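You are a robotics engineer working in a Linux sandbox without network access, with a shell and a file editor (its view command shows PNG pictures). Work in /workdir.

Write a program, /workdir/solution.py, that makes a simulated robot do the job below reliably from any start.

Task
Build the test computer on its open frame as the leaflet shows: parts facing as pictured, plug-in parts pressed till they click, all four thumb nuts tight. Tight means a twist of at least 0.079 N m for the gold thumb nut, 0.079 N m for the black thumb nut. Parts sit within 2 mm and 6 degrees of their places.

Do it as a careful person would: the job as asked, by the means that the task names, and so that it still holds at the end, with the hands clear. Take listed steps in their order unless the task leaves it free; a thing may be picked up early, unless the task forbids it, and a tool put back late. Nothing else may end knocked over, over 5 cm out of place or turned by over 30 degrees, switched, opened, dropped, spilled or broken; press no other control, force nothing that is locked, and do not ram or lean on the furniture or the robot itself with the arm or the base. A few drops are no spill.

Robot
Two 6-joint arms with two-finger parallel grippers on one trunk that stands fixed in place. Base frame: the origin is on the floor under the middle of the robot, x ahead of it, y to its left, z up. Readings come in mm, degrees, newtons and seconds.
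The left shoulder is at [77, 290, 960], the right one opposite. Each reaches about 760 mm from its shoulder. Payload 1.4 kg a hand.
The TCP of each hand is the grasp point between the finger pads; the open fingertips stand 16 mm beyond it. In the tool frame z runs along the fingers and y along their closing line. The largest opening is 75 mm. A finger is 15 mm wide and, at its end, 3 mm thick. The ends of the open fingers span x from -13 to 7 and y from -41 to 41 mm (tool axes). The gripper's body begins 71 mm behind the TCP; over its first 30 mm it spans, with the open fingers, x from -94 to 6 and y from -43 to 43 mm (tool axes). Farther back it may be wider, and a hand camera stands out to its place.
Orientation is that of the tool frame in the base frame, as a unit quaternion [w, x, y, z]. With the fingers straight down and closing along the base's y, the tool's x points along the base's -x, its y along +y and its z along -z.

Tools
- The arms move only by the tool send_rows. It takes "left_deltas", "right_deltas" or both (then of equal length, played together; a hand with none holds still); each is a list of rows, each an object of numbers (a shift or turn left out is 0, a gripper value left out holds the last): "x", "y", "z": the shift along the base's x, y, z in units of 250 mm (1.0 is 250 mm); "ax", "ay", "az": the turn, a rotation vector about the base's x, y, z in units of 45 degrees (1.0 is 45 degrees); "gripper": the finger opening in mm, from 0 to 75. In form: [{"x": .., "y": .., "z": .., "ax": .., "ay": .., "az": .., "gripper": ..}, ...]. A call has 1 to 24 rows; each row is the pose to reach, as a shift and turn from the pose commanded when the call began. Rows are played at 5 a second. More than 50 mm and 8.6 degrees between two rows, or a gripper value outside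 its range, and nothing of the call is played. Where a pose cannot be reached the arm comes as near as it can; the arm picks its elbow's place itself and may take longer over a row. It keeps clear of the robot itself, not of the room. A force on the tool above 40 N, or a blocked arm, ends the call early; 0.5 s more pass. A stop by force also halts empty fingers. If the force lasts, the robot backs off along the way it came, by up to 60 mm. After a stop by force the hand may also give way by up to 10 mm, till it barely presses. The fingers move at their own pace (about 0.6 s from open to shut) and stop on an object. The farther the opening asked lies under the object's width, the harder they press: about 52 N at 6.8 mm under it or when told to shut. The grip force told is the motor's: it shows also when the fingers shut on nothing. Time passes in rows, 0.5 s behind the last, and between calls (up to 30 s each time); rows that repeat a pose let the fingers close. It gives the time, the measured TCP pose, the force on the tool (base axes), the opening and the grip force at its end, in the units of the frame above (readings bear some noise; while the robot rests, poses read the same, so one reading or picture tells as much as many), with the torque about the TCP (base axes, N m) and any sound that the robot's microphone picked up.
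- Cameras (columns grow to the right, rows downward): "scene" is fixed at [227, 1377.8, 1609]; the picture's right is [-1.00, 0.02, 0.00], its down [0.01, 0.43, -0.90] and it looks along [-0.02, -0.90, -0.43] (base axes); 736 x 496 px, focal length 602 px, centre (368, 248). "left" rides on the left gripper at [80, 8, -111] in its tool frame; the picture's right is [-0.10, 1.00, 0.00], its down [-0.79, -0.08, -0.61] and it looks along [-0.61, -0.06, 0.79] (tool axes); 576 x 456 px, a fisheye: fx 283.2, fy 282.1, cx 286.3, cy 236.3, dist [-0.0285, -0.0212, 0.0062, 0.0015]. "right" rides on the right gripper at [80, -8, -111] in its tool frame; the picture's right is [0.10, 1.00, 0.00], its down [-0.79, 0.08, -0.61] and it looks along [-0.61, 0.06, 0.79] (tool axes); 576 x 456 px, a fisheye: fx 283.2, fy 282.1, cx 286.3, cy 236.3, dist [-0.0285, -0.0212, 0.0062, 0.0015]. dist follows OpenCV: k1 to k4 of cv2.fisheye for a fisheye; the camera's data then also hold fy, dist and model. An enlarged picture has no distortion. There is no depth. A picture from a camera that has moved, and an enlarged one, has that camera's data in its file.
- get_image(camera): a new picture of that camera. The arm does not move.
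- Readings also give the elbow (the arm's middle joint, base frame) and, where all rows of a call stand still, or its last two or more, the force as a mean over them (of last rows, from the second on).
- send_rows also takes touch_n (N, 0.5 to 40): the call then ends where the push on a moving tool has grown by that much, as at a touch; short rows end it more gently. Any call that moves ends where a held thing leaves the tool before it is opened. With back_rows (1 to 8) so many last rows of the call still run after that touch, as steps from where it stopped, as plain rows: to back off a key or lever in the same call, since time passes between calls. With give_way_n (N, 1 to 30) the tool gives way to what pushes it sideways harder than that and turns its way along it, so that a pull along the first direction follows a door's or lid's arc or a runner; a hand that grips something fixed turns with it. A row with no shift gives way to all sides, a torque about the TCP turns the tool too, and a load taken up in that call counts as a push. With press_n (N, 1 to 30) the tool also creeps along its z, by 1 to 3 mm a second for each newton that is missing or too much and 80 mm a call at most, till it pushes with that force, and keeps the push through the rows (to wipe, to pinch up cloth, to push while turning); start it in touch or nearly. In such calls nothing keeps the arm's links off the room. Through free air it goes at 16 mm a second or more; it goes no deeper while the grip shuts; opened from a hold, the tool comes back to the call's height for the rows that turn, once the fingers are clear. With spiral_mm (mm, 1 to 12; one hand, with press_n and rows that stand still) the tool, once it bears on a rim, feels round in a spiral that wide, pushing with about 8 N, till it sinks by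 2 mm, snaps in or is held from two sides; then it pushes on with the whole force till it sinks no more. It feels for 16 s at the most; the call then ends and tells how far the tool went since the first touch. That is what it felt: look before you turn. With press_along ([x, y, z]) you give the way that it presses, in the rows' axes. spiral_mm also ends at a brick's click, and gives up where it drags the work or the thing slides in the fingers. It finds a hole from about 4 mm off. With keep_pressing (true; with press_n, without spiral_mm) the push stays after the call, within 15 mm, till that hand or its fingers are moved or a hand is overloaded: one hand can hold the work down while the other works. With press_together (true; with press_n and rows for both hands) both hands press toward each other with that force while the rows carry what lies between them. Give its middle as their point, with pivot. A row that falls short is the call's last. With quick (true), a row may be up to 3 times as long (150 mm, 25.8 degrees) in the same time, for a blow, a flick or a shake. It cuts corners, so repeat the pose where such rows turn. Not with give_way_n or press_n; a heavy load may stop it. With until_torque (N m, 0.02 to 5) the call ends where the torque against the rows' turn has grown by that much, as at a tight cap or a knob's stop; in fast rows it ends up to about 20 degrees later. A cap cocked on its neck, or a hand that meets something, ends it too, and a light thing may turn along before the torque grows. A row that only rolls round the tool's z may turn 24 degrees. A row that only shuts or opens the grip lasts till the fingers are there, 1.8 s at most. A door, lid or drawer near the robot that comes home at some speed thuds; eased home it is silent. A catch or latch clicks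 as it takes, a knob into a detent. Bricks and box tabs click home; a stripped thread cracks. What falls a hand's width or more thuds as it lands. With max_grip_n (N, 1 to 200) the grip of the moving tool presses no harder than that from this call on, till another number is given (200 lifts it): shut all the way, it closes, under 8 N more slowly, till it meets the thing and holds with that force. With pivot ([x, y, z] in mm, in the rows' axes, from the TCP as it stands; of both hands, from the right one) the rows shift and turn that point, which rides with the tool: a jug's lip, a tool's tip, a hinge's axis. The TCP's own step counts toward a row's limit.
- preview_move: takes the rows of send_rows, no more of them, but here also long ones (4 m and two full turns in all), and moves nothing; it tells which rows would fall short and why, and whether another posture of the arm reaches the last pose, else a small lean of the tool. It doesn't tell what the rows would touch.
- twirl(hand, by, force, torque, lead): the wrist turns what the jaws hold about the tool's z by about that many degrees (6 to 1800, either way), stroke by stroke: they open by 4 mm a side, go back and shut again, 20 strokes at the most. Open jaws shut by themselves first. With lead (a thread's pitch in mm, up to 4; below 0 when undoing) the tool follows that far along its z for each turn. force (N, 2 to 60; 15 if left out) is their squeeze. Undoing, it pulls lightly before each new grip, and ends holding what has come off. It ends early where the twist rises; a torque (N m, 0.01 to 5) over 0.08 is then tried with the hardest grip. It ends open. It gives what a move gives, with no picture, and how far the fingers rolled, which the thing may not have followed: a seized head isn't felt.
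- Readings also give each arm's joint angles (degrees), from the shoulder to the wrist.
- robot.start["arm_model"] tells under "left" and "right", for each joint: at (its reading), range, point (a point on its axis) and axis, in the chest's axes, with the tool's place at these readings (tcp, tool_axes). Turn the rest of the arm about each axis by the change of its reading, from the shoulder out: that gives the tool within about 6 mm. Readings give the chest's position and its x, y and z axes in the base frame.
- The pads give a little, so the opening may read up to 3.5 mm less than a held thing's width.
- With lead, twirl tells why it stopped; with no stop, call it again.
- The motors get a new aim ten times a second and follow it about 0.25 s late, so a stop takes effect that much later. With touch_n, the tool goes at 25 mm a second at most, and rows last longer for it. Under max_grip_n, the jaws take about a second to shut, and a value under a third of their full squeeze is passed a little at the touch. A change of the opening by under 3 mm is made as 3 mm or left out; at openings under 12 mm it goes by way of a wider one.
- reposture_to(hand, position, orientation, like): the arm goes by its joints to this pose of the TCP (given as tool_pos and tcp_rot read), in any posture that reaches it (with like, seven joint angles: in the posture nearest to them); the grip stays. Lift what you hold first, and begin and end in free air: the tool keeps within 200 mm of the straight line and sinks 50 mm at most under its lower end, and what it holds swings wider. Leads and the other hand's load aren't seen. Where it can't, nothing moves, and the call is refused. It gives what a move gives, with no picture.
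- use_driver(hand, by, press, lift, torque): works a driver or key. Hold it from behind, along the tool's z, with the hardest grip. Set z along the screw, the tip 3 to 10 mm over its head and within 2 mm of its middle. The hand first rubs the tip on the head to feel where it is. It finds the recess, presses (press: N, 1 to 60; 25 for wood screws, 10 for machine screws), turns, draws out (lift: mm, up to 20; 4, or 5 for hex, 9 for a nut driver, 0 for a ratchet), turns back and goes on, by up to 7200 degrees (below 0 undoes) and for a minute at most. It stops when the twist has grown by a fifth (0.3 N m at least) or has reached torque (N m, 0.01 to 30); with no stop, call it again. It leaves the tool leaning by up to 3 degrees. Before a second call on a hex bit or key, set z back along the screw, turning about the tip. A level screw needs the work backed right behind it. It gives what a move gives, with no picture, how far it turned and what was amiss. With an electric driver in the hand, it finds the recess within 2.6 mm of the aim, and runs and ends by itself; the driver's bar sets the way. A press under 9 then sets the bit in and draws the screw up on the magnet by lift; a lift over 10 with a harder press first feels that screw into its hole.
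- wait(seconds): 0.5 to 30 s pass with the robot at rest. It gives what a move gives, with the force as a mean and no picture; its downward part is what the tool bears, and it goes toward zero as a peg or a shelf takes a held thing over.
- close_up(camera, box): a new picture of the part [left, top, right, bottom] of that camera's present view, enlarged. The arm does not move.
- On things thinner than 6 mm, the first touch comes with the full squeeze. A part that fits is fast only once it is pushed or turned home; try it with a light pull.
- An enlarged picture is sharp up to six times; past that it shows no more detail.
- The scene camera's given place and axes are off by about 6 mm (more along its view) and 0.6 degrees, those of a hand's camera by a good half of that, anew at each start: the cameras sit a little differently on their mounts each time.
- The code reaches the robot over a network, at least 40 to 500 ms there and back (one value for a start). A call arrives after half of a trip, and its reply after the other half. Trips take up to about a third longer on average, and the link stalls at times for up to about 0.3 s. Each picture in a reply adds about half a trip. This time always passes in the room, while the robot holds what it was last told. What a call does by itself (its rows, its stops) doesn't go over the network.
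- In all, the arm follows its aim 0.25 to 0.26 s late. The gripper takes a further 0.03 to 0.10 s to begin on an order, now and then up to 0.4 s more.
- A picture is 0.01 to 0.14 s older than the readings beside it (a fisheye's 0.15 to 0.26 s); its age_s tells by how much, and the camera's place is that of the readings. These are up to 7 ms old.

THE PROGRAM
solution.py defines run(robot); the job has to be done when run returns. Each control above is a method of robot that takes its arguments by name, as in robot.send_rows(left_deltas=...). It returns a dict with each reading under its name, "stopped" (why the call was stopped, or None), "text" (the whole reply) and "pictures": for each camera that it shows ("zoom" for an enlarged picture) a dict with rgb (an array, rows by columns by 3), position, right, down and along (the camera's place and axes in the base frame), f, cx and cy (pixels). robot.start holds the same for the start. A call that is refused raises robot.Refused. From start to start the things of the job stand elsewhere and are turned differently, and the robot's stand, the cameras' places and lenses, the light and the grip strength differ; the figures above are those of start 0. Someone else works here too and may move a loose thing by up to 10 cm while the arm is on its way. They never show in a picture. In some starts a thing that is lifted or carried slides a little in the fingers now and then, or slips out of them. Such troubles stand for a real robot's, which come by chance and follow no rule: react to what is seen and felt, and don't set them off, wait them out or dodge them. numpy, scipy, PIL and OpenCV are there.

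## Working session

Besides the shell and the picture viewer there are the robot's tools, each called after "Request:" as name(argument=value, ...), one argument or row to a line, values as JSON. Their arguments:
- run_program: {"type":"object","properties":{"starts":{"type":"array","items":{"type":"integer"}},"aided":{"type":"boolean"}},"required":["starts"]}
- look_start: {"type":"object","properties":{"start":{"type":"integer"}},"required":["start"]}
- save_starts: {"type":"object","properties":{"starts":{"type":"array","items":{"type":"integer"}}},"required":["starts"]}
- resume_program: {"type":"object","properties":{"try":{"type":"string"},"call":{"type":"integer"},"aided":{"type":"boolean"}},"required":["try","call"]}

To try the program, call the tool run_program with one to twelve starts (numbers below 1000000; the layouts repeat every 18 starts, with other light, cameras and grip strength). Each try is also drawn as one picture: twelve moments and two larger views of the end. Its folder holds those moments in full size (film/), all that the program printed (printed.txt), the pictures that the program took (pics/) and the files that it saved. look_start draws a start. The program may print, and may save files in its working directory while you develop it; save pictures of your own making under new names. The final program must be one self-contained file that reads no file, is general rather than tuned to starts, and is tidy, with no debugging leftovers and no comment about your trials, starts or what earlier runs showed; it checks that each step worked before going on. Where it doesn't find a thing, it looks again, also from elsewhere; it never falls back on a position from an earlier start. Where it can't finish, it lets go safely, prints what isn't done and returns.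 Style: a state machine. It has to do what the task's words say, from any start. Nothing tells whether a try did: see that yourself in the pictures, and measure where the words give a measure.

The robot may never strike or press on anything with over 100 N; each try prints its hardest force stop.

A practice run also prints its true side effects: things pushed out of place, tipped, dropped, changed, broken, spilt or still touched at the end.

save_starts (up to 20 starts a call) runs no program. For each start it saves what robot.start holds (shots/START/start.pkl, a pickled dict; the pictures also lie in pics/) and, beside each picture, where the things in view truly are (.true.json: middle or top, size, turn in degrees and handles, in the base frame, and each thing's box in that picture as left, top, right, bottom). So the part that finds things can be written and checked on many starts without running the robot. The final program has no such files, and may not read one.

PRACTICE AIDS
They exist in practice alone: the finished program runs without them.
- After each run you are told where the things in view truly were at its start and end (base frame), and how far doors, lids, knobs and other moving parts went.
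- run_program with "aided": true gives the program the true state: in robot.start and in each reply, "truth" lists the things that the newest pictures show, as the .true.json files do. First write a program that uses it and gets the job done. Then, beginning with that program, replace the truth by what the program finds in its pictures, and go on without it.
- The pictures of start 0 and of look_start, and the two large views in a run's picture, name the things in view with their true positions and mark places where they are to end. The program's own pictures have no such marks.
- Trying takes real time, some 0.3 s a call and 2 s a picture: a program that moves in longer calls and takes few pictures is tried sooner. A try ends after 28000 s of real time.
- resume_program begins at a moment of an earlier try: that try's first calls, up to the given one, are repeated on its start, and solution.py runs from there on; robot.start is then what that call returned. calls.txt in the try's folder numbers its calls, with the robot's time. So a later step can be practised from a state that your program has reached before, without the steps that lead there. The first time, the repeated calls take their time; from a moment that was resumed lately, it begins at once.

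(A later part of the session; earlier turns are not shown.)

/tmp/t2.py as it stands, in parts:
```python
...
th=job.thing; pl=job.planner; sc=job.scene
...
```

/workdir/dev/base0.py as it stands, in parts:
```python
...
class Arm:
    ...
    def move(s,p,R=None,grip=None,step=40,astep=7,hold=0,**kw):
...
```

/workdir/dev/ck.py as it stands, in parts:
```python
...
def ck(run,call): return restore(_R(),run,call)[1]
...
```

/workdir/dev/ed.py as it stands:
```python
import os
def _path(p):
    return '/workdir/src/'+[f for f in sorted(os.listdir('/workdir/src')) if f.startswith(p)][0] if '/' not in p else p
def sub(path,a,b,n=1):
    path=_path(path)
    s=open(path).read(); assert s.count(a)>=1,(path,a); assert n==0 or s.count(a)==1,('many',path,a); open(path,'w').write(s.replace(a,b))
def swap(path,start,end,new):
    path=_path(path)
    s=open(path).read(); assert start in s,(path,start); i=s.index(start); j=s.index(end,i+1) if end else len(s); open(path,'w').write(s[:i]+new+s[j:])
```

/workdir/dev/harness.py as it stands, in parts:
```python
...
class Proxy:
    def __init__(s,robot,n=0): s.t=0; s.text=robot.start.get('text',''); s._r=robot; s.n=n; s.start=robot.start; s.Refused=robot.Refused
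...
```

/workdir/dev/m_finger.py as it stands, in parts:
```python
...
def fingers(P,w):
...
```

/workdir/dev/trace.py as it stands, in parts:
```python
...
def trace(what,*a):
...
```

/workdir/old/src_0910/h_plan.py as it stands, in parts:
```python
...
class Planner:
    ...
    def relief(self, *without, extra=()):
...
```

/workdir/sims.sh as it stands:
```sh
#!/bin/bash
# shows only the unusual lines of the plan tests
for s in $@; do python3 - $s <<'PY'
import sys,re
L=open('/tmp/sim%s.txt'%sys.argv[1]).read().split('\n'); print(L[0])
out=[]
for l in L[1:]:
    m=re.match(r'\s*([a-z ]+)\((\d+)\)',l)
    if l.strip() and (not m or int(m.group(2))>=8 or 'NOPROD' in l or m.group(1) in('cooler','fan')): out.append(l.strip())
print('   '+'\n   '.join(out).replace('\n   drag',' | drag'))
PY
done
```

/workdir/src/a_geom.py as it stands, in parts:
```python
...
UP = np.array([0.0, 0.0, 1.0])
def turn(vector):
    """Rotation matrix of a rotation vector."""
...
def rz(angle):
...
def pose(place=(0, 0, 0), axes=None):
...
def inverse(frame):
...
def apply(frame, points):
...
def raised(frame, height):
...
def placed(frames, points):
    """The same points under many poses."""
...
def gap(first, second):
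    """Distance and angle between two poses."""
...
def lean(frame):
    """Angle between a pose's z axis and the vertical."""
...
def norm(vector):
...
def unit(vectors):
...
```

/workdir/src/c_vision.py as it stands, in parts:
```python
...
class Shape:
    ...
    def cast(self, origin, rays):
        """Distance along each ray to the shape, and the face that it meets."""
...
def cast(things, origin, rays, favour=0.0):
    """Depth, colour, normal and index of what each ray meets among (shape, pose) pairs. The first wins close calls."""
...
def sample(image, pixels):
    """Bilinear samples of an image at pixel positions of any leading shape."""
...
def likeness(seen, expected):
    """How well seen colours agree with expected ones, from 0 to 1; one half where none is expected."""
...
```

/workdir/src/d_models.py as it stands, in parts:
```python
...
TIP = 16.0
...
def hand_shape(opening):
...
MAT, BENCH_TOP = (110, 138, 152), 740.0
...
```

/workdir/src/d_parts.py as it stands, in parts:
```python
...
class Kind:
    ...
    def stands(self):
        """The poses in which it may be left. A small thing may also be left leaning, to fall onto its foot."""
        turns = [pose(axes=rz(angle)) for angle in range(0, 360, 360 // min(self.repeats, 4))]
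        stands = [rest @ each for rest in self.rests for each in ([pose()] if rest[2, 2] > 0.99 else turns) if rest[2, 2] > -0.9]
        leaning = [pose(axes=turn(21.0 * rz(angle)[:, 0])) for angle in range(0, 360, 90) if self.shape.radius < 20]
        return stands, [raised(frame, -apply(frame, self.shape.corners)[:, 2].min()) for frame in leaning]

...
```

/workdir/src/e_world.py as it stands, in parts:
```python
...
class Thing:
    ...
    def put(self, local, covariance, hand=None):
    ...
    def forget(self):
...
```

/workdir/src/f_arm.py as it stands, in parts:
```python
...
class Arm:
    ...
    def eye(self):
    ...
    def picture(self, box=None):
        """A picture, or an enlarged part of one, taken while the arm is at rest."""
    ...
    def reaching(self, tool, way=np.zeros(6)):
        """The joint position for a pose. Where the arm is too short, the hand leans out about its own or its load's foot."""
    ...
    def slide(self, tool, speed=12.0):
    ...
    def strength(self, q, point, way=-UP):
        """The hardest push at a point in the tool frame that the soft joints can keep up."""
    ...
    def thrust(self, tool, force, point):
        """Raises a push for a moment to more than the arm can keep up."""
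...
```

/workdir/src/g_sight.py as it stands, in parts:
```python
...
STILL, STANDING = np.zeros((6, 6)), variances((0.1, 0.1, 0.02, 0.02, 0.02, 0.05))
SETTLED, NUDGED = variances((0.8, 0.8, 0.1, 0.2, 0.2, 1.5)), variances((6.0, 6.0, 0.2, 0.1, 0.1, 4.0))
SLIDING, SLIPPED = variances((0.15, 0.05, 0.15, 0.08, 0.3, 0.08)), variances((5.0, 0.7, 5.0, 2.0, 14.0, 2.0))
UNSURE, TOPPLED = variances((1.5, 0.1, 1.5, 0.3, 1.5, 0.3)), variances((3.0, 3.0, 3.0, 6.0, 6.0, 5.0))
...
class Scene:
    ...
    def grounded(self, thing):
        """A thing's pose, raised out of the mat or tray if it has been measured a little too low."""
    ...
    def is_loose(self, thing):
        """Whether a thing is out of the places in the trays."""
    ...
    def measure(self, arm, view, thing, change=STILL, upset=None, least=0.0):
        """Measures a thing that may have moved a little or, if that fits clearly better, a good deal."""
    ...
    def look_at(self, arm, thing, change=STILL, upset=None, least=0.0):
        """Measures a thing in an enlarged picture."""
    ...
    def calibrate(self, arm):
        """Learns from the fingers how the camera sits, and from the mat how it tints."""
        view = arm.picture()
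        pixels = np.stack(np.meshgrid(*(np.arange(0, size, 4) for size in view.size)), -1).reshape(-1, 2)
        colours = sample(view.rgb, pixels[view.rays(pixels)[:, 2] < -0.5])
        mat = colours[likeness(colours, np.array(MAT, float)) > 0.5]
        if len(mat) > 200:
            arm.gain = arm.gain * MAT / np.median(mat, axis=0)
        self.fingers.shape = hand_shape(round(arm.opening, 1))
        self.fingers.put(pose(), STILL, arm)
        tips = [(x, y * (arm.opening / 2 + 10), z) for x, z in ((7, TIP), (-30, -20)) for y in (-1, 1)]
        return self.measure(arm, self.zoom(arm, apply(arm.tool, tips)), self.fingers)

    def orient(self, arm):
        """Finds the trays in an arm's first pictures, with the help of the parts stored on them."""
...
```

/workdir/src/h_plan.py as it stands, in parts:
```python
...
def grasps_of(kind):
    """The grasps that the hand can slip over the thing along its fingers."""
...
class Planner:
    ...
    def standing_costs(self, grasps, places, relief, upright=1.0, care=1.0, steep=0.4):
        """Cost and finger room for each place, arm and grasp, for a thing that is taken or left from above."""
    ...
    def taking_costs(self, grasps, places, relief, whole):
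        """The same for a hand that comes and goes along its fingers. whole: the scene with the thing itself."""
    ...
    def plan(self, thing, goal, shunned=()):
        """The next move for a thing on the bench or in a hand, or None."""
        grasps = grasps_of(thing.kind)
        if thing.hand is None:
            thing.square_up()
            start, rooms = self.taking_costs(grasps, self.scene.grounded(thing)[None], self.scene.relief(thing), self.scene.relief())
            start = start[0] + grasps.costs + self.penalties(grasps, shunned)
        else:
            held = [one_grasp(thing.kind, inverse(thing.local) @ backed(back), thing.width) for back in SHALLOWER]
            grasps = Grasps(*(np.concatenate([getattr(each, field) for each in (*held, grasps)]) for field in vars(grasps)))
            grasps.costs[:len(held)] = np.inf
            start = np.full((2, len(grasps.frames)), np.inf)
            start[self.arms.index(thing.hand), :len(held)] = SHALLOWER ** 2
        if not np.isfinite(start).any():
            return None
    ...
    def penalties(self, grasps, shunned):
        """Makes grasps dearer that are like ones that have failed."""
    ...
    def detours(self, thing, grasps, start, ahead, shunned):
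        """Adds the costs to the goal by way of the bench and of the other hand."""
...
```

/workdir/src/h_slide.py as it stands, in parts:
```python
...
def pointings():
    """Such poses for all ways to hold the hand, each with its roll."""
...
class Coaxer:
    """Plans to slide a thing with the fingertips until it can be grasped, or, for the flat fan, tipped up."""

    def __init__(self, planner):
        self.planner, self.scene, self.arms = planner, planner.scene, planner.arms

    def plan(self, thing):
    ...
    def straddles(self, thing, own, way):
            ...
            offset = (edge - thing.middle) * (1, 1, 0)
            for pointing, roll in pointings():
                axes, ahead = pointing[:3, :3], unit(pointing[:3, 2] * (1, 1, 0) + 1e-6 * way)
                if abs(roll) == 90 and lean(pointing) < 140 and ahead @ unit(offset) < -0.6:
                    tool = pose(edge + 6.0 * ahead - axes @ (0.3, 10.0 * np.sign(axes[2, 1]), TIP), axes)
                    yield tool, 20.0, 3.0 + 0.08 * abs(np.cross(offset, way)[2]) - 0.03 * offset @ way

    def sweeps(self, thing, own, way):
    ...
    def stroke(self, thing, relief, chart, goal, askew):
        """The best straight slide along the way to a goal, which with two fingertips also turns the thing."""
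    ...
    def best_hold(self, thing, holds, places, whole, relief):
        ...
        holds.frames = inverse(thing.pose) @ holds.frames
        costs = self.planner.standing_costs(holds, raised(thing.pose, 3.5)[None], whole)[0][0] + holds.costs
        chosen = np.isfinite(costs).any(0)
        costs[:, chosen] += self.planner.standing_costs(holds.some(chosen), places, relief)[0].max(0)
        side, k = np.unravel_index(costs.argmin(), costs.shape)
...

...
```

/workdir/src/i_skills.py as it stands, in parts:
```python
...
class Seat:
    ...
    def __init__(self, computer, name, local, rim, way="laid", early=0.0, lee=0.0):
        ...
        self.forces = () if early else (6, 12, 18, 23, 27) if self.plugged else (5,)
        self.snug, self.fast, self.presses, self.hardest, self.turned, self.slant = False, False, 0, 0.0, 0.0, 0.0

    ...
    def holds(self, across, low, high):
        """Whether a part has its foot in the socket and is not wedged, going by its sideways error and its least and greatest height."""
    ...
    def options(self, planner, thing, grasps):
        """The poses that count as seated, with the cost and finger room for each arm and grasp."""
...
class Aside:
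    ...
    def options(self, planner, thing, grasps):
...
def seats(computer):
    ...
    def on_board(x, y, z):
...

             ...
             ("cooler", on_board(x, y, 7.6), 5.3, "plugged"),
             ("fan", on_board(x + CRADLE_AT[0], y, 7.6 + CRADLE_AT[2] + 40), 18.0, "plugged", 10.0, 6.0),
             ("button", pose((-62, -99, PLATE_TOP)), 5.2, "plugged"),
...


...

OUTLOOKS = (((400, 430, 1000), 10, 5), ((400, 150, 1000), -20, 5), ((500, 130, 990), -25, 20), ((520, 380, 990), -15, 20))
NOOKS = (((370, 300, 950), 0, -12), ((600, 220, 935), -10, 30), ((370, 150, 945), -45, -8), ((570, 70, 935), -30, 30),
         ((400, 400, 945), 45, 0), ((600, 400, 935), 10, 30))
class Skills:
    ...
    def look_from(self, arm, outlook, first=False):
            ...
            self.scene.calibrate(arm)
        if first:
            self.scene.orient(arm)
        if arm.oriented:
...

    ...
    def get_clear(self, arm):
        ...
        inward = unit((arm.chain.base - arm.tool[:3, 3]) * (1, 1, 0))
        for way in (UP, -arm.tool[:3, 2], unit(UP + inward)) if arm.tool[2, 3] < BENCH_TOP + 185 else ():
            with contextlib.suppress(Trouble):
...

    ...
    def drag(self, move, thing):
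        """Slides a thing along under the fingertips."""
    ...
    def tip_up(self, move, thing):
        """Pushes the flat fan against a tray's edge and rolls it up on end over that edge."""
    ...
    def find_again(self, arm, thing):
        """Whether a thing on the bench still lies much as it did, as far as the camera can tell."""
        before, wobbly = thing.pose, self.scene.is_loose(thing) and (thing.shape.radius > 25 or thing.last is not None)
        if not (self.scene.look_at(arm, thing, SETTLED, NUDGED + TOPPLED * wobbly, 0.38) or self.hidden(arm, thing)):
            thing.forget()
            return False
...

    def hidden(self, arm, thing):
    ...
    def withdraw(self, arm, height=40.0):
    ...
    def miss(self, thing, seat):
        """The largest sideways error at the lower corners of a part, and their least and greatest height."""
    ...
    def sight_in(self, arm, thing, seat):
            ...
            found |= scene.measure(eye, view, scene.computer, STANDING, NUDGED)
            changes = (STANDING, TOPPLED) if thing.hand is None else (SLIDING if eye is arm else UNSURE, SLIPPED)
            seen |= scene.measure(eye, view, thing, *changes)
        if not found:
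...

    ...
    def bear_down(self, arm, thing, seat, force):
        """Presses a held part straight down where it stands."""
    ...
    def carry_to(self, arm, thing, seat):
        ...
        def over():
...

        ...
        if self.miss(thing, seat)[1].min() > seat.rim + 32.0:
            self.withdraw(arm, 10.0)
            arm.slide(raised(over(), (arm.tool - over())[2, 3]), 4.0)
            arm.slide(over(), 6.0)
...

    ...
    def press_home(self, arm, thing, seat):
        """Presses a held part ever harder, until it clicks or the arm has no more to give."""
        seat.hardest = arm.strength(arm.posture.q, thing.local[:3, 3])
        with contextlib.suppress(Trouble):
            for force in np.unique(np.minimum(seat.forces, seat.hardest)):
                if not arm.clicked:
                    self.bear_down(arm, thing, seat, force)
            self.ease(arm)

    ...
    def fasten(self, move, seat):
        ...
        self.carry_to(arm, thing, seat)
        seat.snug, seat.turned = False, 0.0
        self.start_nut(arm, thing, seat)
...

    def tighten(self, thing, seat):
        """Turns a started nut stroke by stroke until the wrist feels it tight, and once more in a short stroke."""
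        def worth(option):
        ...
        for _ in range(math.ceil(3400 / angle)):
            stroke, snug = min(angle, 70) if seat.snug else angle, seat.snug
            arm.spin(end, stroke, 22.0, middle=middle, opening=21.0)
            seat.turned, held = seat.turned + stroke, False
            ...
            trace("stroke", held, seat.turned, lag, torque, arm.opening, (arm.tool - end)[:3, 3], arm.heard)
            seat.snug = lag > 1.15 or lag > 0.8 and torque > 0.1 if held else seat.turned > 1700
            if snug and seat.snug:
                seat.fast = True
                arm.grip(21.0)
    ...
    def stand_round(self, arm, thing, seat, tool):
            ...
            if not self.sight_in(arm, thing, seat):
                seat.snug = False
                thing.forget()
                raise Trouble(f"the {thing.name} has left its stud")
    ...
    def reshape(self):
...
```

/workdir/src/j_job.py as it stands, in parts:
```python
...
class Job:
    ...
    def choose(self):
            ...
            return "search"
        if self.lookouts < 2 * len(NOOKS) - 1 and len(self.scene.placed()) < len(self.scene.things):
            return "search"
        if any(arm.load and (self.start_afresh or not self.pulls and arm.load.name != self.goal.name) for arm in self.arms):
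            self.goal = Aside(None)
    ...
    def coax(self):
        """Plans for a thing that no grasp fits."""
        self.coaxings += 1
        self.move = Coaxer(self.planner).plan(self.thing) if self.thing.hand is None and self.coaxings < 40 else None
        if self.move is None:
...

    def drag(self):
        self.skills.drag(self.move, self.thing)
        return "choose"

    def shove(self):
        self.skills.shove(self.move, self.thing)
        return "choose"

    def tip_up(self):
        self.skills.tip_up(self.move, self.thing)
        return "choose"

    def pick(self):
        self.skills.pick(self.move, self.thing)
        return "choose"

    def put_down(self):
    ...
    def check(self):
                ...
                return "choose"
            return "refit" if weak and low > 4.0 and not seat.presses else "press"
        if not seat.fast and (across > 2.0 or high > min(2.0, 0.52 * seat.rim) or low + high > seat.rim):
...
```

```bash
cd /workdir; cat > /tmp/e1.py <<'E'
exec(open('/workdir/dev/ed.py').read())
# white balance
sub('g_sight','''        """Learns from the fingers how the camera sits, and from the mat how it tints."""
        view = arm.picture()
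        pixels = np.stack(np.meshgrid(*(np.arange(0, size, 4) for size in view.size)), -1).reshape(-1, 2)
        colours = sample(view.rgb, pixels[view.rays(pixels)[:, 2] < -0.5])
        mat = colours[likeness(colours, np.array(MAT, float)) > 0.5]
        if len(mat) > 200:
            arm.gain = arm.gain * MAT / np.median(mat, axis=0)
        self.fingers.shape = hand_shape(round(arm.opening, 1))
        self.fingers.put(pose(), STILL, arm)
''','''        """Learns from the fingers how the camera sits, and from their grey and the mat's blue how it tints."""
        view = arm.picture()
        self.fingers.shape = hand_shape(round(arm.opening, 1))
        self.fingers.put(pose(), STILL, arm)
        pixels = np.stack(np.meshgrid(*(np.arange(0, size, 4) for size in view.size)), -1).reshape(-1, 2)
        rays, colours = view.rays(pixels), sample(view.rgb, pixels)
        grey = np.median(colours[np.isfinite(cast([(self.fingers.shape, arm.tool)], view.eye[:3, 3], rays)[0])], axis=0)
        mat = colours[(rays[:, 2] < -0.5) & (likeness(colours * grey.mean() / grey, np.array(MAT, float)) > 0.5)]
        arm.gain = arm.gain * (MAT / np.median(mat, axis=0) if len(mat) > 200 else grey.mean() / grey)
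''')
sub('i_skills','''        if first:
            self.scene.orient(arm)''','''        if first or not arm.oriented:
            self.scene.orient(arm)''')
sub('j_job','''        if self.lookouts < 2 * len(NOOKS) - 1 and len(self.scene.placed()) < len(self.scene.things):
            return "search"
''','''        acquainted = len(self.scene.placed()) == len(self.scene.things) and all(arm.oriented for arm in self.arms)
        if self.lookouts < 2 * len(NOOKS) - 1 and not acquainted:
            return "search"
''')
# nuts
sub('i_skills','self.snug, self.fast, self.presses, self.hardest, self.turned, self.slant = False, False, 0, 0.0, 0.0, 0.0',
 'self.snug, self.fast, self.presses, self.hardest, self.turned, self.slant = 0, False, 0, 0.0, 0.0, 0.0')
sub('i_skills','seat.snug, seat.turned = False, 0.0','seat.snug, seat.turned = 0, 0.0')
sub('i_skills','''        """Turns a started nut stroke by stroke until the wrist feels it tight, and once more in a short stroke."""''',
 '''        """Turns a started nut stroke by stroke down its whole thread, and on until the wrist has twice felt it tight."""''')
sub('i_skills','''            stroke, snug = min(angle, 70) if seat.snug else angle, seat.snug
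''','''            stroke = min(angle, 70) if seat.snug else angle
''')
sub('i_skills','''            seat.snug = lag > 1.15 or lag > 0.8 and torque > 0.1 if held else seat.turned > 1700
            if snug and seat.snug:
''','''            seat.snug += seat.turned > THREAD and (not held or lag > 1.15 or lag > 0.8 and torque > 0.1)
            if seat.snug == 2:
''')
sub('i_skills','''                seat.snug = False
                thing.forget()''','''                seat.snug = 0
                thing.forget()''')
sub('i_skills','''OUTLOOKS = (''','''THREAD = 2050.0
OUTLOOKS = (''')
# fan past the cooler
sub('i_skills','18.0, "plugged", 10.0, 6.0)','18.0, "plugged", 10.0, 16.0)')
sub('i_skills','''            self.withdraw(arm, 10.0)
            arm.slide(raised(over(), (arm.tool - over())[2, 3]), 4.0)''','''            self.withdraw(arm, 22.0)
            arm.slide(raised(over(), (arm.tool - over())[2, 3]), 4.0)''')
sub('i_skills','if arm.tool[2, 3] < BENCH_TOP + 185 else ()','if arm.tool[2, 3] < BENCH_TOP + 210 else ()')
# power module
sub('i_skills','''        """Presses a held part ever harder, until it clicks or the arm has no more to give."""
        seat.hardest = arm.strength(arm.posture.q, thing.local[:3, 3])
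        with contextlib.suppress(Trouble):
            for force in np.unique(np.minimum(seat.forces, seat.hardest)):
                if not arm.clicked:
                    self.bear_down(arm, thing, seat, force)
''','''        """Presses a held part ever harder, until it clicks or the arm has no more to give. A second try ends in a thrust."""
        seat.hardest = arm.strength(arm.posture.q, thing.local[:3, 3])
        with contextlib.suppress(Trouble):
            for force in np.unique(np.minimum(seat.forces, seat.hardest)):
                if not arm.clicked:
                    self.bear_down(arm, thing, seat, force)
            if seat.presses and not arm.clicked:
                arm.thrust(arm.tool, -(max(seat.forces) + 5.0) * UP, apply(thing.local, (0, 0, thing.shape.low[2])))
                trace("thrust", *self.miss(thing, seat), arm.force, arm.heard)
''')
sub('i_skills','''            changes = (STANDING, TOPPLED) if thing.hand is None else (SLIDING if eye is arm else UNSURE, SLIPPED)
            seen |= scene.measure(eye, view, thing, *changes)''','''            if thing.hand is None:
                seen |= scene.measure(eye, view, thing, STANDING, TOPPLED, 0.38 * seat.plugged)
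            else:
                seen |= scene.measure(eye, view, thing, SLIDING if eye is arm else UNSURE, SLIPPED)''')
sub('j_job','''            return "refit" if weak and low > 4.0 and not seat.presses else "press"''',
 '''            return "refit" if weak and low > 4.0 and seat.presses < 2 else "press"''')
# find again
sub('i_skills','''        """Whether a thing on the bench still lies much as it did, as far as the camera can tell."""
        before, wobbly = thing.pose, self.scene.is_loose(thing) and (thing.shape.radius > 25 or thing.last is not None)
        if not (self.scene.look_at(arm, thing, SETTLED, NUDGED + TOPPLED * wobbly, 0.38) or self.hidden(arm, thing)):
''','''        """Whether a thing on the bench still lies much as it did. One found twice in a place needs no clear picture."""
        before, wobbly = thing.pose, self.scene.is_loose(thing) and (thing.shape.radius > 25 or thing.last is not None)
        steady = thing.last is not None and thing.shape.radius > 25 and np.all(gap(thing.last, before) < (10, 10))
        if not (self.scene.look_at(arm, thing, SETTLED, NUDGED + TOPPLED * wobbly, 0.38 * (not steady)) or steady or self.hidden(arm, thing)):
''')
# upside-down stands for small things
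swap('d_parts','''        """The poses in which it may be left.''','''        return stands, [raised''','''        """The poses in which it may be left. A small thing may also be left on its head, or leaning, to fall onto its foot."""
        turns, small = [pose(axes=rz(angle)) for angle in range(0, 360, 360 // min(self.repeats, 4))], self.shape.radius < 20
        stands = [rest @ each for rest in self.rests for each in ([pose()] if abs(rest[2, 2]) > 0.99 else turns) if small or rest[2, 2] > -0.9]
        leaning = [pose(axes=turn(21.0 * rz(angle)[:, 0])) for angle in range(0, 360, 90) if small]
''')
# drags that miss
sub('h_slide','''    def __init__(self, planner):
        self.planner, self.scene, self.arms = planner, planner.scene, planner.arms
''','''    def __init__(self, planner, shunned):
        self.planner, self.scene, self.arms, self.shunned = planner, planner.scene, planner.arms, shunned
''')
sub('h_slide','''        costs = self.planner.standing_costs(holds, raised(thing.pose, 3.5)[None], whole)[0][0] + holds.costs
''','''        costs = self.planner.standing_costs(holds, raised(thing.pose, 3.5)[None], whole)[0][0] + holds.costs
        costs += 2.0 * self.planner.penalties(holds, self.shunned)
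''')
sub('h_slide','''            for pointing, roll in pointings():
                axes, ahead = pointing[:3, :3], unit(pointing[:3, 2] * (1, 1, 0) + 1e-6 * way)
                if abs(roll) == 90 and lean(pointing) < 140 and ahead @ unit(offset) < -0.6:
                    tool = pose(edge + 6.0 * ahead - axes @ (0.3, 10.0 * np.sign(axes[2, 1]), TIP), axes)
                    yield tool, 20.0, 3.0 + 0.08 * abs(np.cross(offset, way)[2]) - 0.03 * offset @ way
''','''            for (pointing, roll), (over, opening) in itertools.product(pointings(), ((6.0, 20.0), (11.0, 25.0))):
                axes, ahead = pointing[:3, :3], unit(pointing[:3, 2] * (1, 1, 0) + 1e-6 * way)
                if abs(roll) == 90 and lean(pointing) < 140 and ahead @ unit(offset) < -0.6:
                    tool = pose(edge + over * ahead - axes @ (0.3, opening / 2 * np.sign(axes[2, 1]), TIP), axes)
                    yield tool, opening, 7.0 - 0.5 * over + 0.08 * abs(np.cross(offset, way)[2]) - 0.03 * offset @ way
''')
sub('j_job','Coaxer(self.planner).plan','Coaxer(self.planner, self.shunned).plan')
swap('j_job','''    def drag(self):''','''    def tip_up(self):''','''    def drag(self):
        self.skills.drag(self.move, self.thing)
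        return "take_stock"

    def shove(self):
        self.skills.shove(self.move, self.thing)
        return "take_stock"

    def take_stock(self):
        """Shuns a hold with which a thing has not slid as it should."""
        aim = apply(self.move.place, self.thing.shape.middle)
        if self.thing.local is not None and norm((self.thing.middle - aim)[:2]) > max(0.6 * norm(self.move.shift), 8.0):
            self.shunned.append((self.move.arm, self.move.grasp))
        return "choose"

''')
E
python3 /tmp/e1.py; grep -n "^def gap" -A4 src/a_geom.py; cat dev/harness.py | sed -n 1,80p | cut -c1-200
```

```text
119:def gap(first, second):
120-    """Distance and angle between two poses."""
121-    return norm(first[:3, 3] - second[:3, 3]), norm(turn_of(first[:3, :3] @ second[:3, :3].T))
122-
123-
import io, sys, types
class Proxy:
    def __init__(s,robot,n=0): s.t=0; s.text=robot.start.get('text',''); s._r=robot; s.n=n; s.start=robot.start; s.Refused=robot.Refused
    def __getattr__(s,name):
        if name.startswith('_'): raise AttributeError(name)
        f=getattr(s._r,name)
        def g(**k):
            s.n+=1; r=f(**k); s.t=r.get('t',s.t); s.text=r.get('text','')
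            h=[l for l in r.get('text','').splitlines() if l.startswith('heard')]
            if h or r.get('stopped') or 'out of reach' in r.get('text',''): print('   #%d %s %s %s'%(s.n,name,h,r.get('stopped')),[l for l in r['text'].splitlines() if 'reach' in l or 'body' in l])
            return r
        return g
G=globals()
class Pk(pickle.Pickler):
    def persistent_id(s,o):
        if isinstance(o,Proxy): return 'robot'
        if isinstance(o,type) and G.get(o.__name__) is o and o.__module__==G['__name__']: return 'class:'+o.__name__
        if 'Kind' in G and isinstance(o,Kind) and getattr(o,'key',None): return 'kind:'+o.key
        if isinstance(o,np.ndarray) and o.size>200000: return 'none'
        if isinstance(o,Relief): return 'none'
class Up(pickle.Unpickler):
    def persistent_load(s,p):
        if p=='robot': return s.robot
        if p=='none': return None
        if p.startswith('kind:'): return s.kinds[p[5:]]
        return G[p[6:]]
def save(robot,obj,tag=''):
    for n,k in obj.scene.kinds.items(): k.key=n
    with open('ck%04d.pkl'%robot.n,'wb') as f: Pk(f).dump((obj,TR['n']))
    open('ck%04d.txt'%robot.n,'w').write(robot.text)
    print('== checkpoint',robot.n,tag)
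def restore(robot,run,call):
    robot=Proxy(robot,call)
    u=Up(open(glob.glob('/workdir/runs/%s*/ck%04d.pkl'%(run,call))[0],'rb')); u.robot=robot; u.kinds=catalogue()
    obj,TR['n']=u.load()
    obj.scene.__dict__.pop('bare',None); obj.scene.bench.shape=joined([(obj.scene.mat,pose()),*trays()])
    for t in obj.scene.things:
        if getattr(t,'last',None) is not None and t.last.ndim==1: t.last=pose(t.last)
    for o,d in [(obj,dict(failed=None,start_afresh=False,hand=None,lookouts=20,examinations=0,coaxings=0,set_aside=[]))]+[(t,dict(last=None,certain=True)) for t in obj.scene.things]+EXTRA(obj):
        for k,v in d.items(): o.__dict__.setdefault(k,v)
    if not hasattr(obj.scene,'ear'):
        obj.scene.ear=Ear(); obj.scene.fitted={}; obj.pressed_again=[]
        for a in obj.arms: a.ear=obj.scene.ear
    for t in obj.scene.things:
        if t is not obj.scene.computer: t.shape=t.kind.shape
    return robot,obj
import glob
def where(scene):
    for t in scene.things: print('  %-14s'%t.name,None if t.local is None else ((t.middle-scene.bench.pose[:3,3]).round(1).tolist(),round(heading(t.pose)),round(lean(t.pose))),t.seen)
def rel(K,thing,local):
    d=inverse(K.scene.computer.pose@local)@thing.pose; return 'rel %s %s'%(d[:3,3].round(2),turn_of(d).round(1))
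def snap(K,A,points,margin=20):
    v=K.scene.zoom(A,points,margin); TR['n']+=1; cv2.imwrite('m%03d.jpg'%TR['n'],np.clip(v.rgb,0,255).astype(np.uint8)[::-1,::-1,::-1]); print('snap',TR['n'])

def drive(robot,job,until=None,stop_on_trouble=True,skip=(),patience=99,cap=4200):
    """runs the state machine with checkpoints"""
    t0=time.time()
    while job.state is not None:
        st=job.state
        if st=='choose' and job.troubles>=patience and job.steps:
            s=job.steps.pop(0); print('!!!! GIVING UP',s.name); job.troubles,job.searches,job.coaxings,job.shunned,job.start_afresh=0,0,0,[],True
            if s.name=='cooler': job.steps.pop(0)
            if s.name=='mainboard': return
        while job.state=='choose' and job.steps and job.steps[0].name in skip: job.steps.pop(0)
        if st not in('choose',): save(robot,job,'%s %s t=%.0f real=%.0f'%(st,job.thing and job.thing.name,robot.t,time.time()-t0))
        if until and until(job): return
        if time.time()-t0>cap: print('!!!! TIME CAP'); return
        if st=='recover' and stop_on_trouble: return
        job.advance()
    print('END calls',robot.n,'t',robot.t,'real %.0f cpu %.0f'%(time.time()-t0,time.process_time()))
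def fresh(job,keep=False):
    """new step definitions for a restored job"""
    new=seats(job.scene.computer); n=len(job.steps); 
    new=new[len(new)-n:]
    if n and job.goal is job.steps[0]:
        new[0].local=job.goal.local; new[0].__dict__.update({k:v for k,v in job.goal.__dict__.items() if k in('fast','snug')}); job.goal=new[0]
    job.steps=new

def EXTRA(job): return [(a,dict(watching=False,clicked=False)) for a in job.arms]+[(s,dict(hardest=0.,turned=0.,slant=0.)) for s in job.steps]
def which(robot,options):
```

```bash
cd /workdir; sed -i 's/if seat.snug == 2:/if seat.snug >= 2:/' src/i_skills.py; export OMP_NUM_THREADS=1; (python3 /tmp/t2.py 2>&1 | tail -5; cat > /tmp/t5.py <<'E'
exec(open('/workdir/dev/ck.py').read())
np.set_printoptions(precision=1,suppress=True,linewidth=150)
job=ck('067_start130',979); m=job.planner.plan(job.thing,job.goal); print(m.action,m.cost)
for run,call in (('067_start141',636),('067_start141',650),('067_start141',663)):
    job=ck(run,call)
    for k in range(3 if call==663 else 1):
        t0=time.time(); job.coax()
        m=job.move; th=job.thing; arm=m.arm
        tool=th.pose@m.grasp; up=np.sign(tool[2,1]); tip=apply(tool,(0.3,m.opening/2*up,TIP))
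        print(call,m.action,m.opening,'pitch',180-lean(tool),'tip in fan',apply(inverse(th.pose),tip),'q',arm.reaching(tool),time.time()-t0)
        job.shunned.append((m.arm,m.grasp))
E
python3 /tmp/t5.py) & (python3 dev/sim.py 15 > /tmp/sim15.txt 2>&1; ./sims.sh 15 | cut -c1-300); wait
```

```text
Traceback (most recent call last):
  File "/tmp/t2.py", line 18, in <module>
    rel=sc.relief(th); print('unease',Coaxer(pl).unease(th,sc.grounded(th)[None],rel))
                                      ~~~~~~^^^^
TypeError: Coaxer.__init__() missing 1 required positional argument: 'shunned'
L15 136s frame@[438.  37.]
   drag black nut [-120.    6.] o0 r30/73
   cooler(21): pick w3 r45/96 SEAT r45/79 gap3 18N prod l15/63o30=29N | drag fan [-36. -70.] o25 r45/45 | drag fan [-15. -30.] o25 r45/66 | drag fan [-25. -60.] o25 r45/46 | drag fan [-10. -40.] o25 r45/59 | drag fan [-30. -30.] o0 r-30/54 | drag fan [-40. -10.] o0 r30/58 | drag fan [-125.    0.] o5
   fan(22): pick w25 r45/138 [choose 11s] over r-58/81 -> w25 l77/119 SEAT l0/60 gap7 32N prod l5/67o0=32N | drag button [-10.  38.] o0 r30/56 | drag button [-5. 40.] o0 r30/60 | drag button [-40.  10.] o0 r30/54 | drag button [-85.   0.] o0 r30/62
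   button(35): pick w16 r0/48 down@407,-422 l90 r0/103
   button(19): pick w16 r-30/120 down@400,-430 l21 r39/120
   card(22): pick w17 r45/125 SEAT r45/59 gap7 14N prod l0/74o50=33N
Traceback (most recent call last):
  File "/tmp/t5.py", line 3, in <module>
    job=ck('067_start130',979); m=job.planner.plan(job.thing,job.goal); print(m.action,m.cost)
                                                                              ^^^^^^^^
AttributeError: 'NoneType' object has no attribute 'action'
```

```bash
cd /workdir; export OMP_NUM_THREADS=1; cat > /tmp/t2.py <<'E'
exec(open('/workdir/dev/ck.py').read())
np.set_printoptions(precision=2,suppress=True,linewidth=170)
job=ck('067_start130',979)
th=job.thing; pl=job.planner; sc=job.scene
print([round(lean(r)) for r in th.kind.stands[0]],[round(lean(r)) for r in th.kind.rests])
grasps=grasps_of(th.kind)
start,rooms=pl.taking_costs(grasps,sc.grounded(th)[None],sc.relief(th),sc.relief())
start=start[0]+grasps.costs
opt=job.goal.options(pl,th,grasps)
ahead={'deliver':opt[1]}
st=pl.detours(th,grasps,start,ahead,[])
spots,standing=st[0][1],st[0][2]
L=np.array([round(lean(s)) for s in spots])
for k in range(len(grasps.frames)):
    print(k,grasps.frames[k][:3,2],grasps.frames[k][:3,0],grasps.frames[k][:3,3],'start',start[0,k],{int(l):round(float(standing[L==l,:,k].min()),1) for l in set(L)},'deliver %.1f'%opt[1][:,:,k].min())
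E
python3 /tmp/t2.py | head -70 | cut -c1-170; sed -n '/^def grasps_at/,/^def /p' src/h_plan.py
```

```text
[0, 90, 90, 90, 90, 180] [0, 90, 180]
0 [ 0.  0. -1.] [-0.  1.  0.] [ 0.   0.  26.1] start inf {0: 0.3, 90: inf, 180: inf, 21: 0.6} deliver 0.8
1 [ 0.  0. -1.] [ 0. -1.  0.] [ 0.   0.  26.1] start inf {0: 0.3, 90: inf, 180: inf, 21: 0.6} deliver 0.8
2 [ 0.  0. -1.] [-0.  1.  0.] [ 0.   0.  20.1] start inf {0: 0.3, 90: inf, 180: inf, 21: 0.6} deliver inf
3 [ 0.  0. -1.] [ 0. -1.  0.] [ 0.   0.  20.1] start inf {0: 0.3, 90: inf, 180: inf, 21: 0.6} deliver inf
4 [ 0.    0.26 -0.97] [-0.    0.97  0.26] [ 0.   -4.89 27.19] start inf {0: 0.5, 90: inf, 180: inf, 21: 0.3} deliver 2.8
5 [ 0.    0.26 -0.97] [ 0.   -0.97 -0.26] [ 0.   -4.89 27.19] start inf {0: 0.5, 90: inf, 180: inf, 21: 0.3} deliver 1.2
6 [ 0.    0.26 -0.97] [-0.    0.97  0.26] [ 0.   -3.28 21.19] start inf {0: 0.5, 90: inf, 180: inf, 21: 0.3} deliver inf
7 [ 0.    0.26 -0.97] [ 0.   -0.97 -0.26] [ 0.   -3.28 21.19] start inf {0: 0.5, 90: inf, 180: inf, 21: 0.3} deliver inf
8 [ 0.    0.5  -0.87] [-0.    0.87  0.5 ] [  0.   -10.48  27.11] start inf {0: 1.1, 90: inf, 180: inf, 21: 0.4} deliver 8.5
9 [ 0.    0.5  -0.87] [ 0.   -0.87 -0.5 ] [  0.   -10.48  27.11] start inf {0: 1.0, 90: inf, 180: inf, 21: 0.4} deliver 4.9
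10 [ 0.    0.5  -0.87] [-0.    0.87  0.5 ] [ 0.   -7.02 21.11] start inf {0: 1.1, 90: inf, 180: inf, 21: 0.4} deliver inf
11 [ 0.    0.5  -0.87] [ 0.   -0.87 -0.5 ] [ 0.   -7.02 21.11] start inf {0: 1.0, 90: inf, 180: inf, 21: 0.4} deliver inf
12 [ 0.    0.71 -0.71] [-0.    0.71  0.71] [  0.   -10.77  19.72] start inf {0: inf, 90: 2.1, 180: inf, 21: 0.8} deliver inf
13 [ 0.    0.71 -0.71] [ 0.   -0.71 -0.71] [  0.   -10.77  19.72] start inf {0: 2.0, 90: inf, 180: inf, 21: 0.8} deliver inf
14 [ 0.    0.87 -0.5 ] [-0.    0.5   0.87] [  0.   -18.01  19.35] start inf {0: inf, 90: 1.0, 180: inf, 21: 1.7} deliver inf
15 [ 0.    0.87 -0.5 ] [ 0.   -0.5  -0.87] [  0.   -18.01  19.35] start inf {0: inf, 90: 1.1, 180: inf, 21: 1.6} deliver inf
16 [ 0.    0.87 -0.5 ] [-0.    0.5   0.87] [  0.   -12.01  15.88] start inf {0: inf, 90: 1.0, 180: inf, 21: 2.5} deliver inf
17 [ 0.    0.87 -0.5 ] [ 0.   -0.5  -0.87] [  0.   -12.01  15.88] start inf {0: inf, 90: 1.1, 180: inf, 21: 1.6} deliver inf
18 [ 0.    0.97 -0.26] [-0.    0.26  0.97] [  0.   -18.09  13.8 ] start inf {0: inf, 90: 0.5, 180: inf, 21: inf} deliver inf
19 [ 0.    0.97 -0.26] [ 0.   -0.26 -0.97] [  0.   -18.09  13.8 ] start inf {0: inf, 90: 0.5, 180: inf, 21: 3.6} deliver inf
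20 [ 0.    0.97 -0.26] [-0.    0.26  0.97] [  0.   -12.09  12.19] start inf {0: inf, 90: 0.5, 180: inf, 21: inf} deliver inf
21 [ 0.    0.97 -0.26] [ 0.   -0.26 -0.97] [  0.   -12.09  12.19] start inf {0: inf, 90: 0.5, 180: inf, 21: 5.3} deliver inf
22 [ 0.  1. -0.] [-0.  0.  1.] [  0.   -17.     8.95] start inf {0: inf, 90: 0.3, 180: inf, 21: inf} deliver inf
23 [ 0.  1. -0.] [ 0. -0. -1.] [  0.   -17.     8.95] start inf {0: inf, 90: 0.3, 180: inf, 21: inf} deliver inf
24 [ 0.  1. -0.] [-0.  0.  1.] [  0.   -11.     8.95] start inf {0: inf, 90: 0.3, 180: inf, 21: inf} deliver inf
25 [ 0.  1. -0.] [ 0. -0. -1.] [  0.   -11.     8.95] start inf {0: inf, 90: 0.3, 180: inf, 21: inf} deliver inf
26 [0.   0.97 0.26] [ 0.   -0.26  0.97] [  0.   -18.09   4.1 ] start inf {0: inf, 90: 0.5, 180: inf, 21: inf} deliver inf
27 [0.   0.97 0.26] [ 0.    0.26 -0.97] [  0.   -18.09   4.1 ] start inf {0: inf, 90: 0.5, 180: inf, 21: inf} deliver inf
28 [0.   0.97 0.26] [ 0.   -0.26  0.97] [  0.   -12.09   5.71] start inf {0: inf, 90: 0.5, 180: inf, 21: inf} deliver inf
29 [0.   0.97 0.26] [ 0.    0.26 -0.97] [  0.   -12.09   5.71] start inf {0: inf, 90: 0.5, 180: inf, 21: inf} deliver inf
30 [0.   0.87 0.5 ] [ 0.   -0.5   0.87] [  0.   -18.01  -1.45] start inf {0: inf, 90: 1.1, 180: inf, 21: inf} deliver inf
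31 [0.   0.87 0.5 ] [ 0.    0.5  -0.87] [  0.   -18.01  -1.45] start inf {0: inf, 90: 1.0, 180: inf, 21: inf} deliver inf
32 [0.   0.87 0.5 ] [ 0.   -0.5   0.87] [  0.   -12.01   2.02] start inf {0: inf, 90: 1.1, 180: inf, 21: inf} deliver inf
33 [0.   0.87 0.5 ] [ 0.    0.5  -0.87] [  0.   -12.01   2.02] start inf {0: inf, 90: 1.0, 180: inf, 21: inf} deliver inf
34 [0.   0.71 0.71] [ 0.   -0.71  0.71] [  0.   -10.77  -1.82] start 4.378394527299028 {0: inf, 90: inf, 180: 2.0, 21: inf} deliver inf
35 [0.   0.71 0.71] [ 0.    0.71 -0.71] [  0.   -10.77  -1.82] start inf {0: inf, 90: 2.1, 180: inf, 21: inf} deliver inf
36 [0.   0.5  0.87] [ 0.   -0.87  0.5 ] [  0.   -10.48  -9.21] start 5.577255509582361 {0: inf, 90: inf, 180: 1.0, 21: inf} deliver inf
37 [0.   0.5  0.87] [ 0.    0.87 -0.5 ] [  0.   -10.48  -9.21] start inf {0: inf, 90: inf, 180: 1.1, 21: inf} deliver inf
38 [0.   0.5  0.87] [ 0.   -0.87  0.5 ] [ 0.   -7.02 -3.21] start 2.6119983620711373 {0: inf, 90: inf, 180: 1.0, 21: inf} deliver inf
39 [0.   0.5  0.87] [ 0.    0.87 -0.5 ] [ 0.   -7.02 -3.21] start inf {0: inf, 90: inf, 180: 1.1, 21: inf} deliver inf
40 [0.   0.26 0.97] [ 0.   -0.97  0.26] [ 0.   -4.89 -9.29] start inf {0: inf, 90: inf, 180: 0.5, 21: inf} deliver inf
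41 [0.   0.26 0.97] [ 0.    0.97 -0.26] [ 0.   -4.89 -9.29] start inf {0: inf, 90: inf, 180: 0.5, 21: inf} deliver inf
42 [0.   0.26 0.97] [ 0.   -0.97  0.26] [ 0.   -3.28 -3.29] start inf {0: inf, 90: inf, 180: 0.5, 21: inf} deliver inf
43 [0.   0.26 0.97] [ 0.    0.97 -0.26] [ 0.   -3.28 -3.29] start inf {0: inf, 90: inf, 180: 0.5, 21: inf} deliver inf
44 [0. 0. 1.] [ 0. -1.  0.] [ 0.  -0.  -8.2] start inf {0: inf, 90: inf, 180: 0.3, 21: inf} deliver inf
45 [0. 0. 1.] [ 0.  1. -0.] [ 0.  -0.  -8.2] start inf {0: inf, 90: inf, 180: 0.3, 21: inf} deliver inf
46 [0. 0. 1.] [ 0. -1.  0.] [ 0.  -0.  -2.2] start inf {0: inf, 90: inf, 180: 0.3, 21: inf} deliver inf
47 [0. 0. 1.] [ 0.  1. -0.] [ 0.  -0.  -2.2] start inf {0: inf, 90: inf, 180: 0.3, 21: inf} deliver inf
48 [ 0.   -0.26  0.97] [ 0.   -0.97 -0.26] [ 0.    4.89 -9.29] start inf {0: inf, 90: inf, 180: 0.5, 21: inf} deliver inf
49 [ 0.   -0.26  0.97] [-0.    0.97  0.26] [ 0.    4.89 -9.29] start inf {0: inf, 90: inf, 180: 0.5, 21: inf} deliver inf
50 [ 0.   -0.26  0.97] [ 0.   -0.97 -0.26] [ 0.    3.28 -3.29] start inf {0: inf, 90: inf, 180: 0.5, 21: inf} deliver inf
51 [ 0.   -0.26  0.97] [-0.    0.97  0.26] [ 0.    3.28 -3.29] start inf {0: inf, 90: inf, 180: 0.5, 21: inf} deliver inf
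52 [ 0.   -0.5   0.87] [ 0.   -0.87 -0.5 ] [ 0.   10.48 -9.21] start inf {0: inf, 90: inf, 180: 1.1, 21: inf} deliver inf
53 [ 0.   -0.5   0.87] [-0.    0.87  0.5 ] [ 0.   10.48 -9.21] start inf {0: inf, 90: inf, 180: 1.0, 21: inf} deliver inf
54 [ 0.   -0.5   0.87] [ 0.   -0.87 -0.5 ] [ 0.    7.02 -3.21] start inf {0: inf, 90: inf, 180: 1.1, 21: inf} deliver inf
55 [ 0.   -0.5   0.87] [-0.    0.87  0.5 ] [ 0.    7.02 -3.21] start inf {0: inf, 90: inf, 180: 1.0, 21: inf} deliver inf
56 [ 0.   -0.71  0.71] [ 0.   -0.71 -0.71] [ 0.   10.77 -1.82] start inf {0: inf, 90: 2.1, 180: inf, 21: inf} deliver inf
57 [ 0.   -0.71  0.71] [-0.    0.71  0.71] [ 0.   10.77 -1.82] start inf {0: inf, 90: inf, 180: 2.0, 21: inf} deliver inf
58 [ 0.   -0.87  0.5 ] [ 0.   -0.5  -0.87] [ 0.   18.01 -1.45] start inf {0: inf, 90: 1.0, 180: inf, 21: inf} deliver inf
59 [ 0.   -0.87  0.5 ] [-0.    0.5   0.87] [ 0.   18.01 -1.45] start inf {0: inf, 90: 1.1, 180: inf, 21: inf} deliver inf
60 [ 0.   -0.87  0.5 ] [ 0.   -0.5  -0.87] [ 0.   12.01  2.02] start inf {0: inf, 90: 1.0, 180: inf, 21: inf} deliver inf
61 [ 0.   -0.87  0.5 ] [-0.    0.5   0.87] [ 0.   12.01  2.02] start inf {0: inf, 90: 1.1, 180: inf, 21: inf} deliver inf
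62 [ 0.   -0.97  0.26] [ 0.   -0.26 -0.97] [ 0.   18.09  4.1 ] start inf {0: inf, 90: 0.5, 180: inf, 21: inf} deliver inf
63 [ 0.   -0.97  0.26] [-0.    0.26  0.97] [ 0.   18.09  4.1 ] start inf {0: inf, 90: 0.5, 180: inf, 21: inf} deliver inf
64 [ 0.   -0.97  0.26] [ 0.   -0.26 -0.97] [ 0.   12.09  5.71] start inf {0: inf, 90: 0.5, 180: inf, 21: inf} deliver inf
65 [ 0.   -0.97  0.26] [-0.    0.26  0.97] [ 0.   12.09  5.71] start inf {0: inf, 90: 0.5, 180: inf, 21: inf} deliver inf
66 [ 0. -1.  0.] [ 0. -0. -1.] [ 0.   17.    8.95] start inf {0: inf, 90: 0.3, 180: inf, 21: inf} deliver inf
67 [ 0. -1.  0.] [-0.  0.  1.] [ 0.   17.    8.95] start inf {0: inf, 90: 0.3, 180: inf, 21: inf} deliver inf
68 [ 0. -1.  0.] [ 0. -0. -1.] [ 0.   11.    8.95] start inf {0: inf, 90: 0.3, 180: inf, 21: inf} deliver inf
def grasps_at(pinch, kind):
    """Frame, width and cost of the ways to put the pads on two faces."""
    face, half = pinch.face, pinch.size / 2
    pad = np.array([(x, z) for z in np.arange(0.5, 27, 1.0) for x in np.arange(6.1, -5.9 - 0.87 * z, -1.0)])
    anchors = [np.zeros(2)] + [sign * half * axis * 0.7 for axis in np.eye(2)[half > 26] for sign in (1, -1)]
    for anchor, angle in itertools.product(anchors, np.radians(np.arange(0, 360, 15))):
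        way = np.array([math.sin(angle), -math.cos(angle)])
        behind = (half + np.sign(way) * anchor) / (np.abs(way) + 1e-9)
        entry = int(behind[1] <= behind[0])
        for bite, flip in itertools.product(pinch.bites, (1, -1)):
            axes = np.c_[np.cross(flip * pinch.across, way @ face), flip * pinch.across, way @ face]
            tip = anchor + way * ((bite - 6.3 * abs(way[1 - entry])) / abs(way[entry]) - behind[entry])
            touching = tip + np.outer(pad[:, 0], face @ axes[:, 0]) - np.outer(pad[:, 1], way)
            touching = touching[(np.abs(touching) <= half).all(1)]
            if bite < pinch.size[entry] + 3 and len(touching) >= 30:
                arm = norm(face @ (kind.centre - pinch.middle) - touching.mean(0))
                cost = (36 + 0.12 * arm * min(kind.weight, 4.0) + 0.5 * arm) / math.sqrt(min(len(touching), 300)) - 2.0
                yield pose(pinch.middle + (tip - TIP * way) @ face, axes), pinch.width, cost + pinch.cost


def own_rooms(shape, frames, widths):
```

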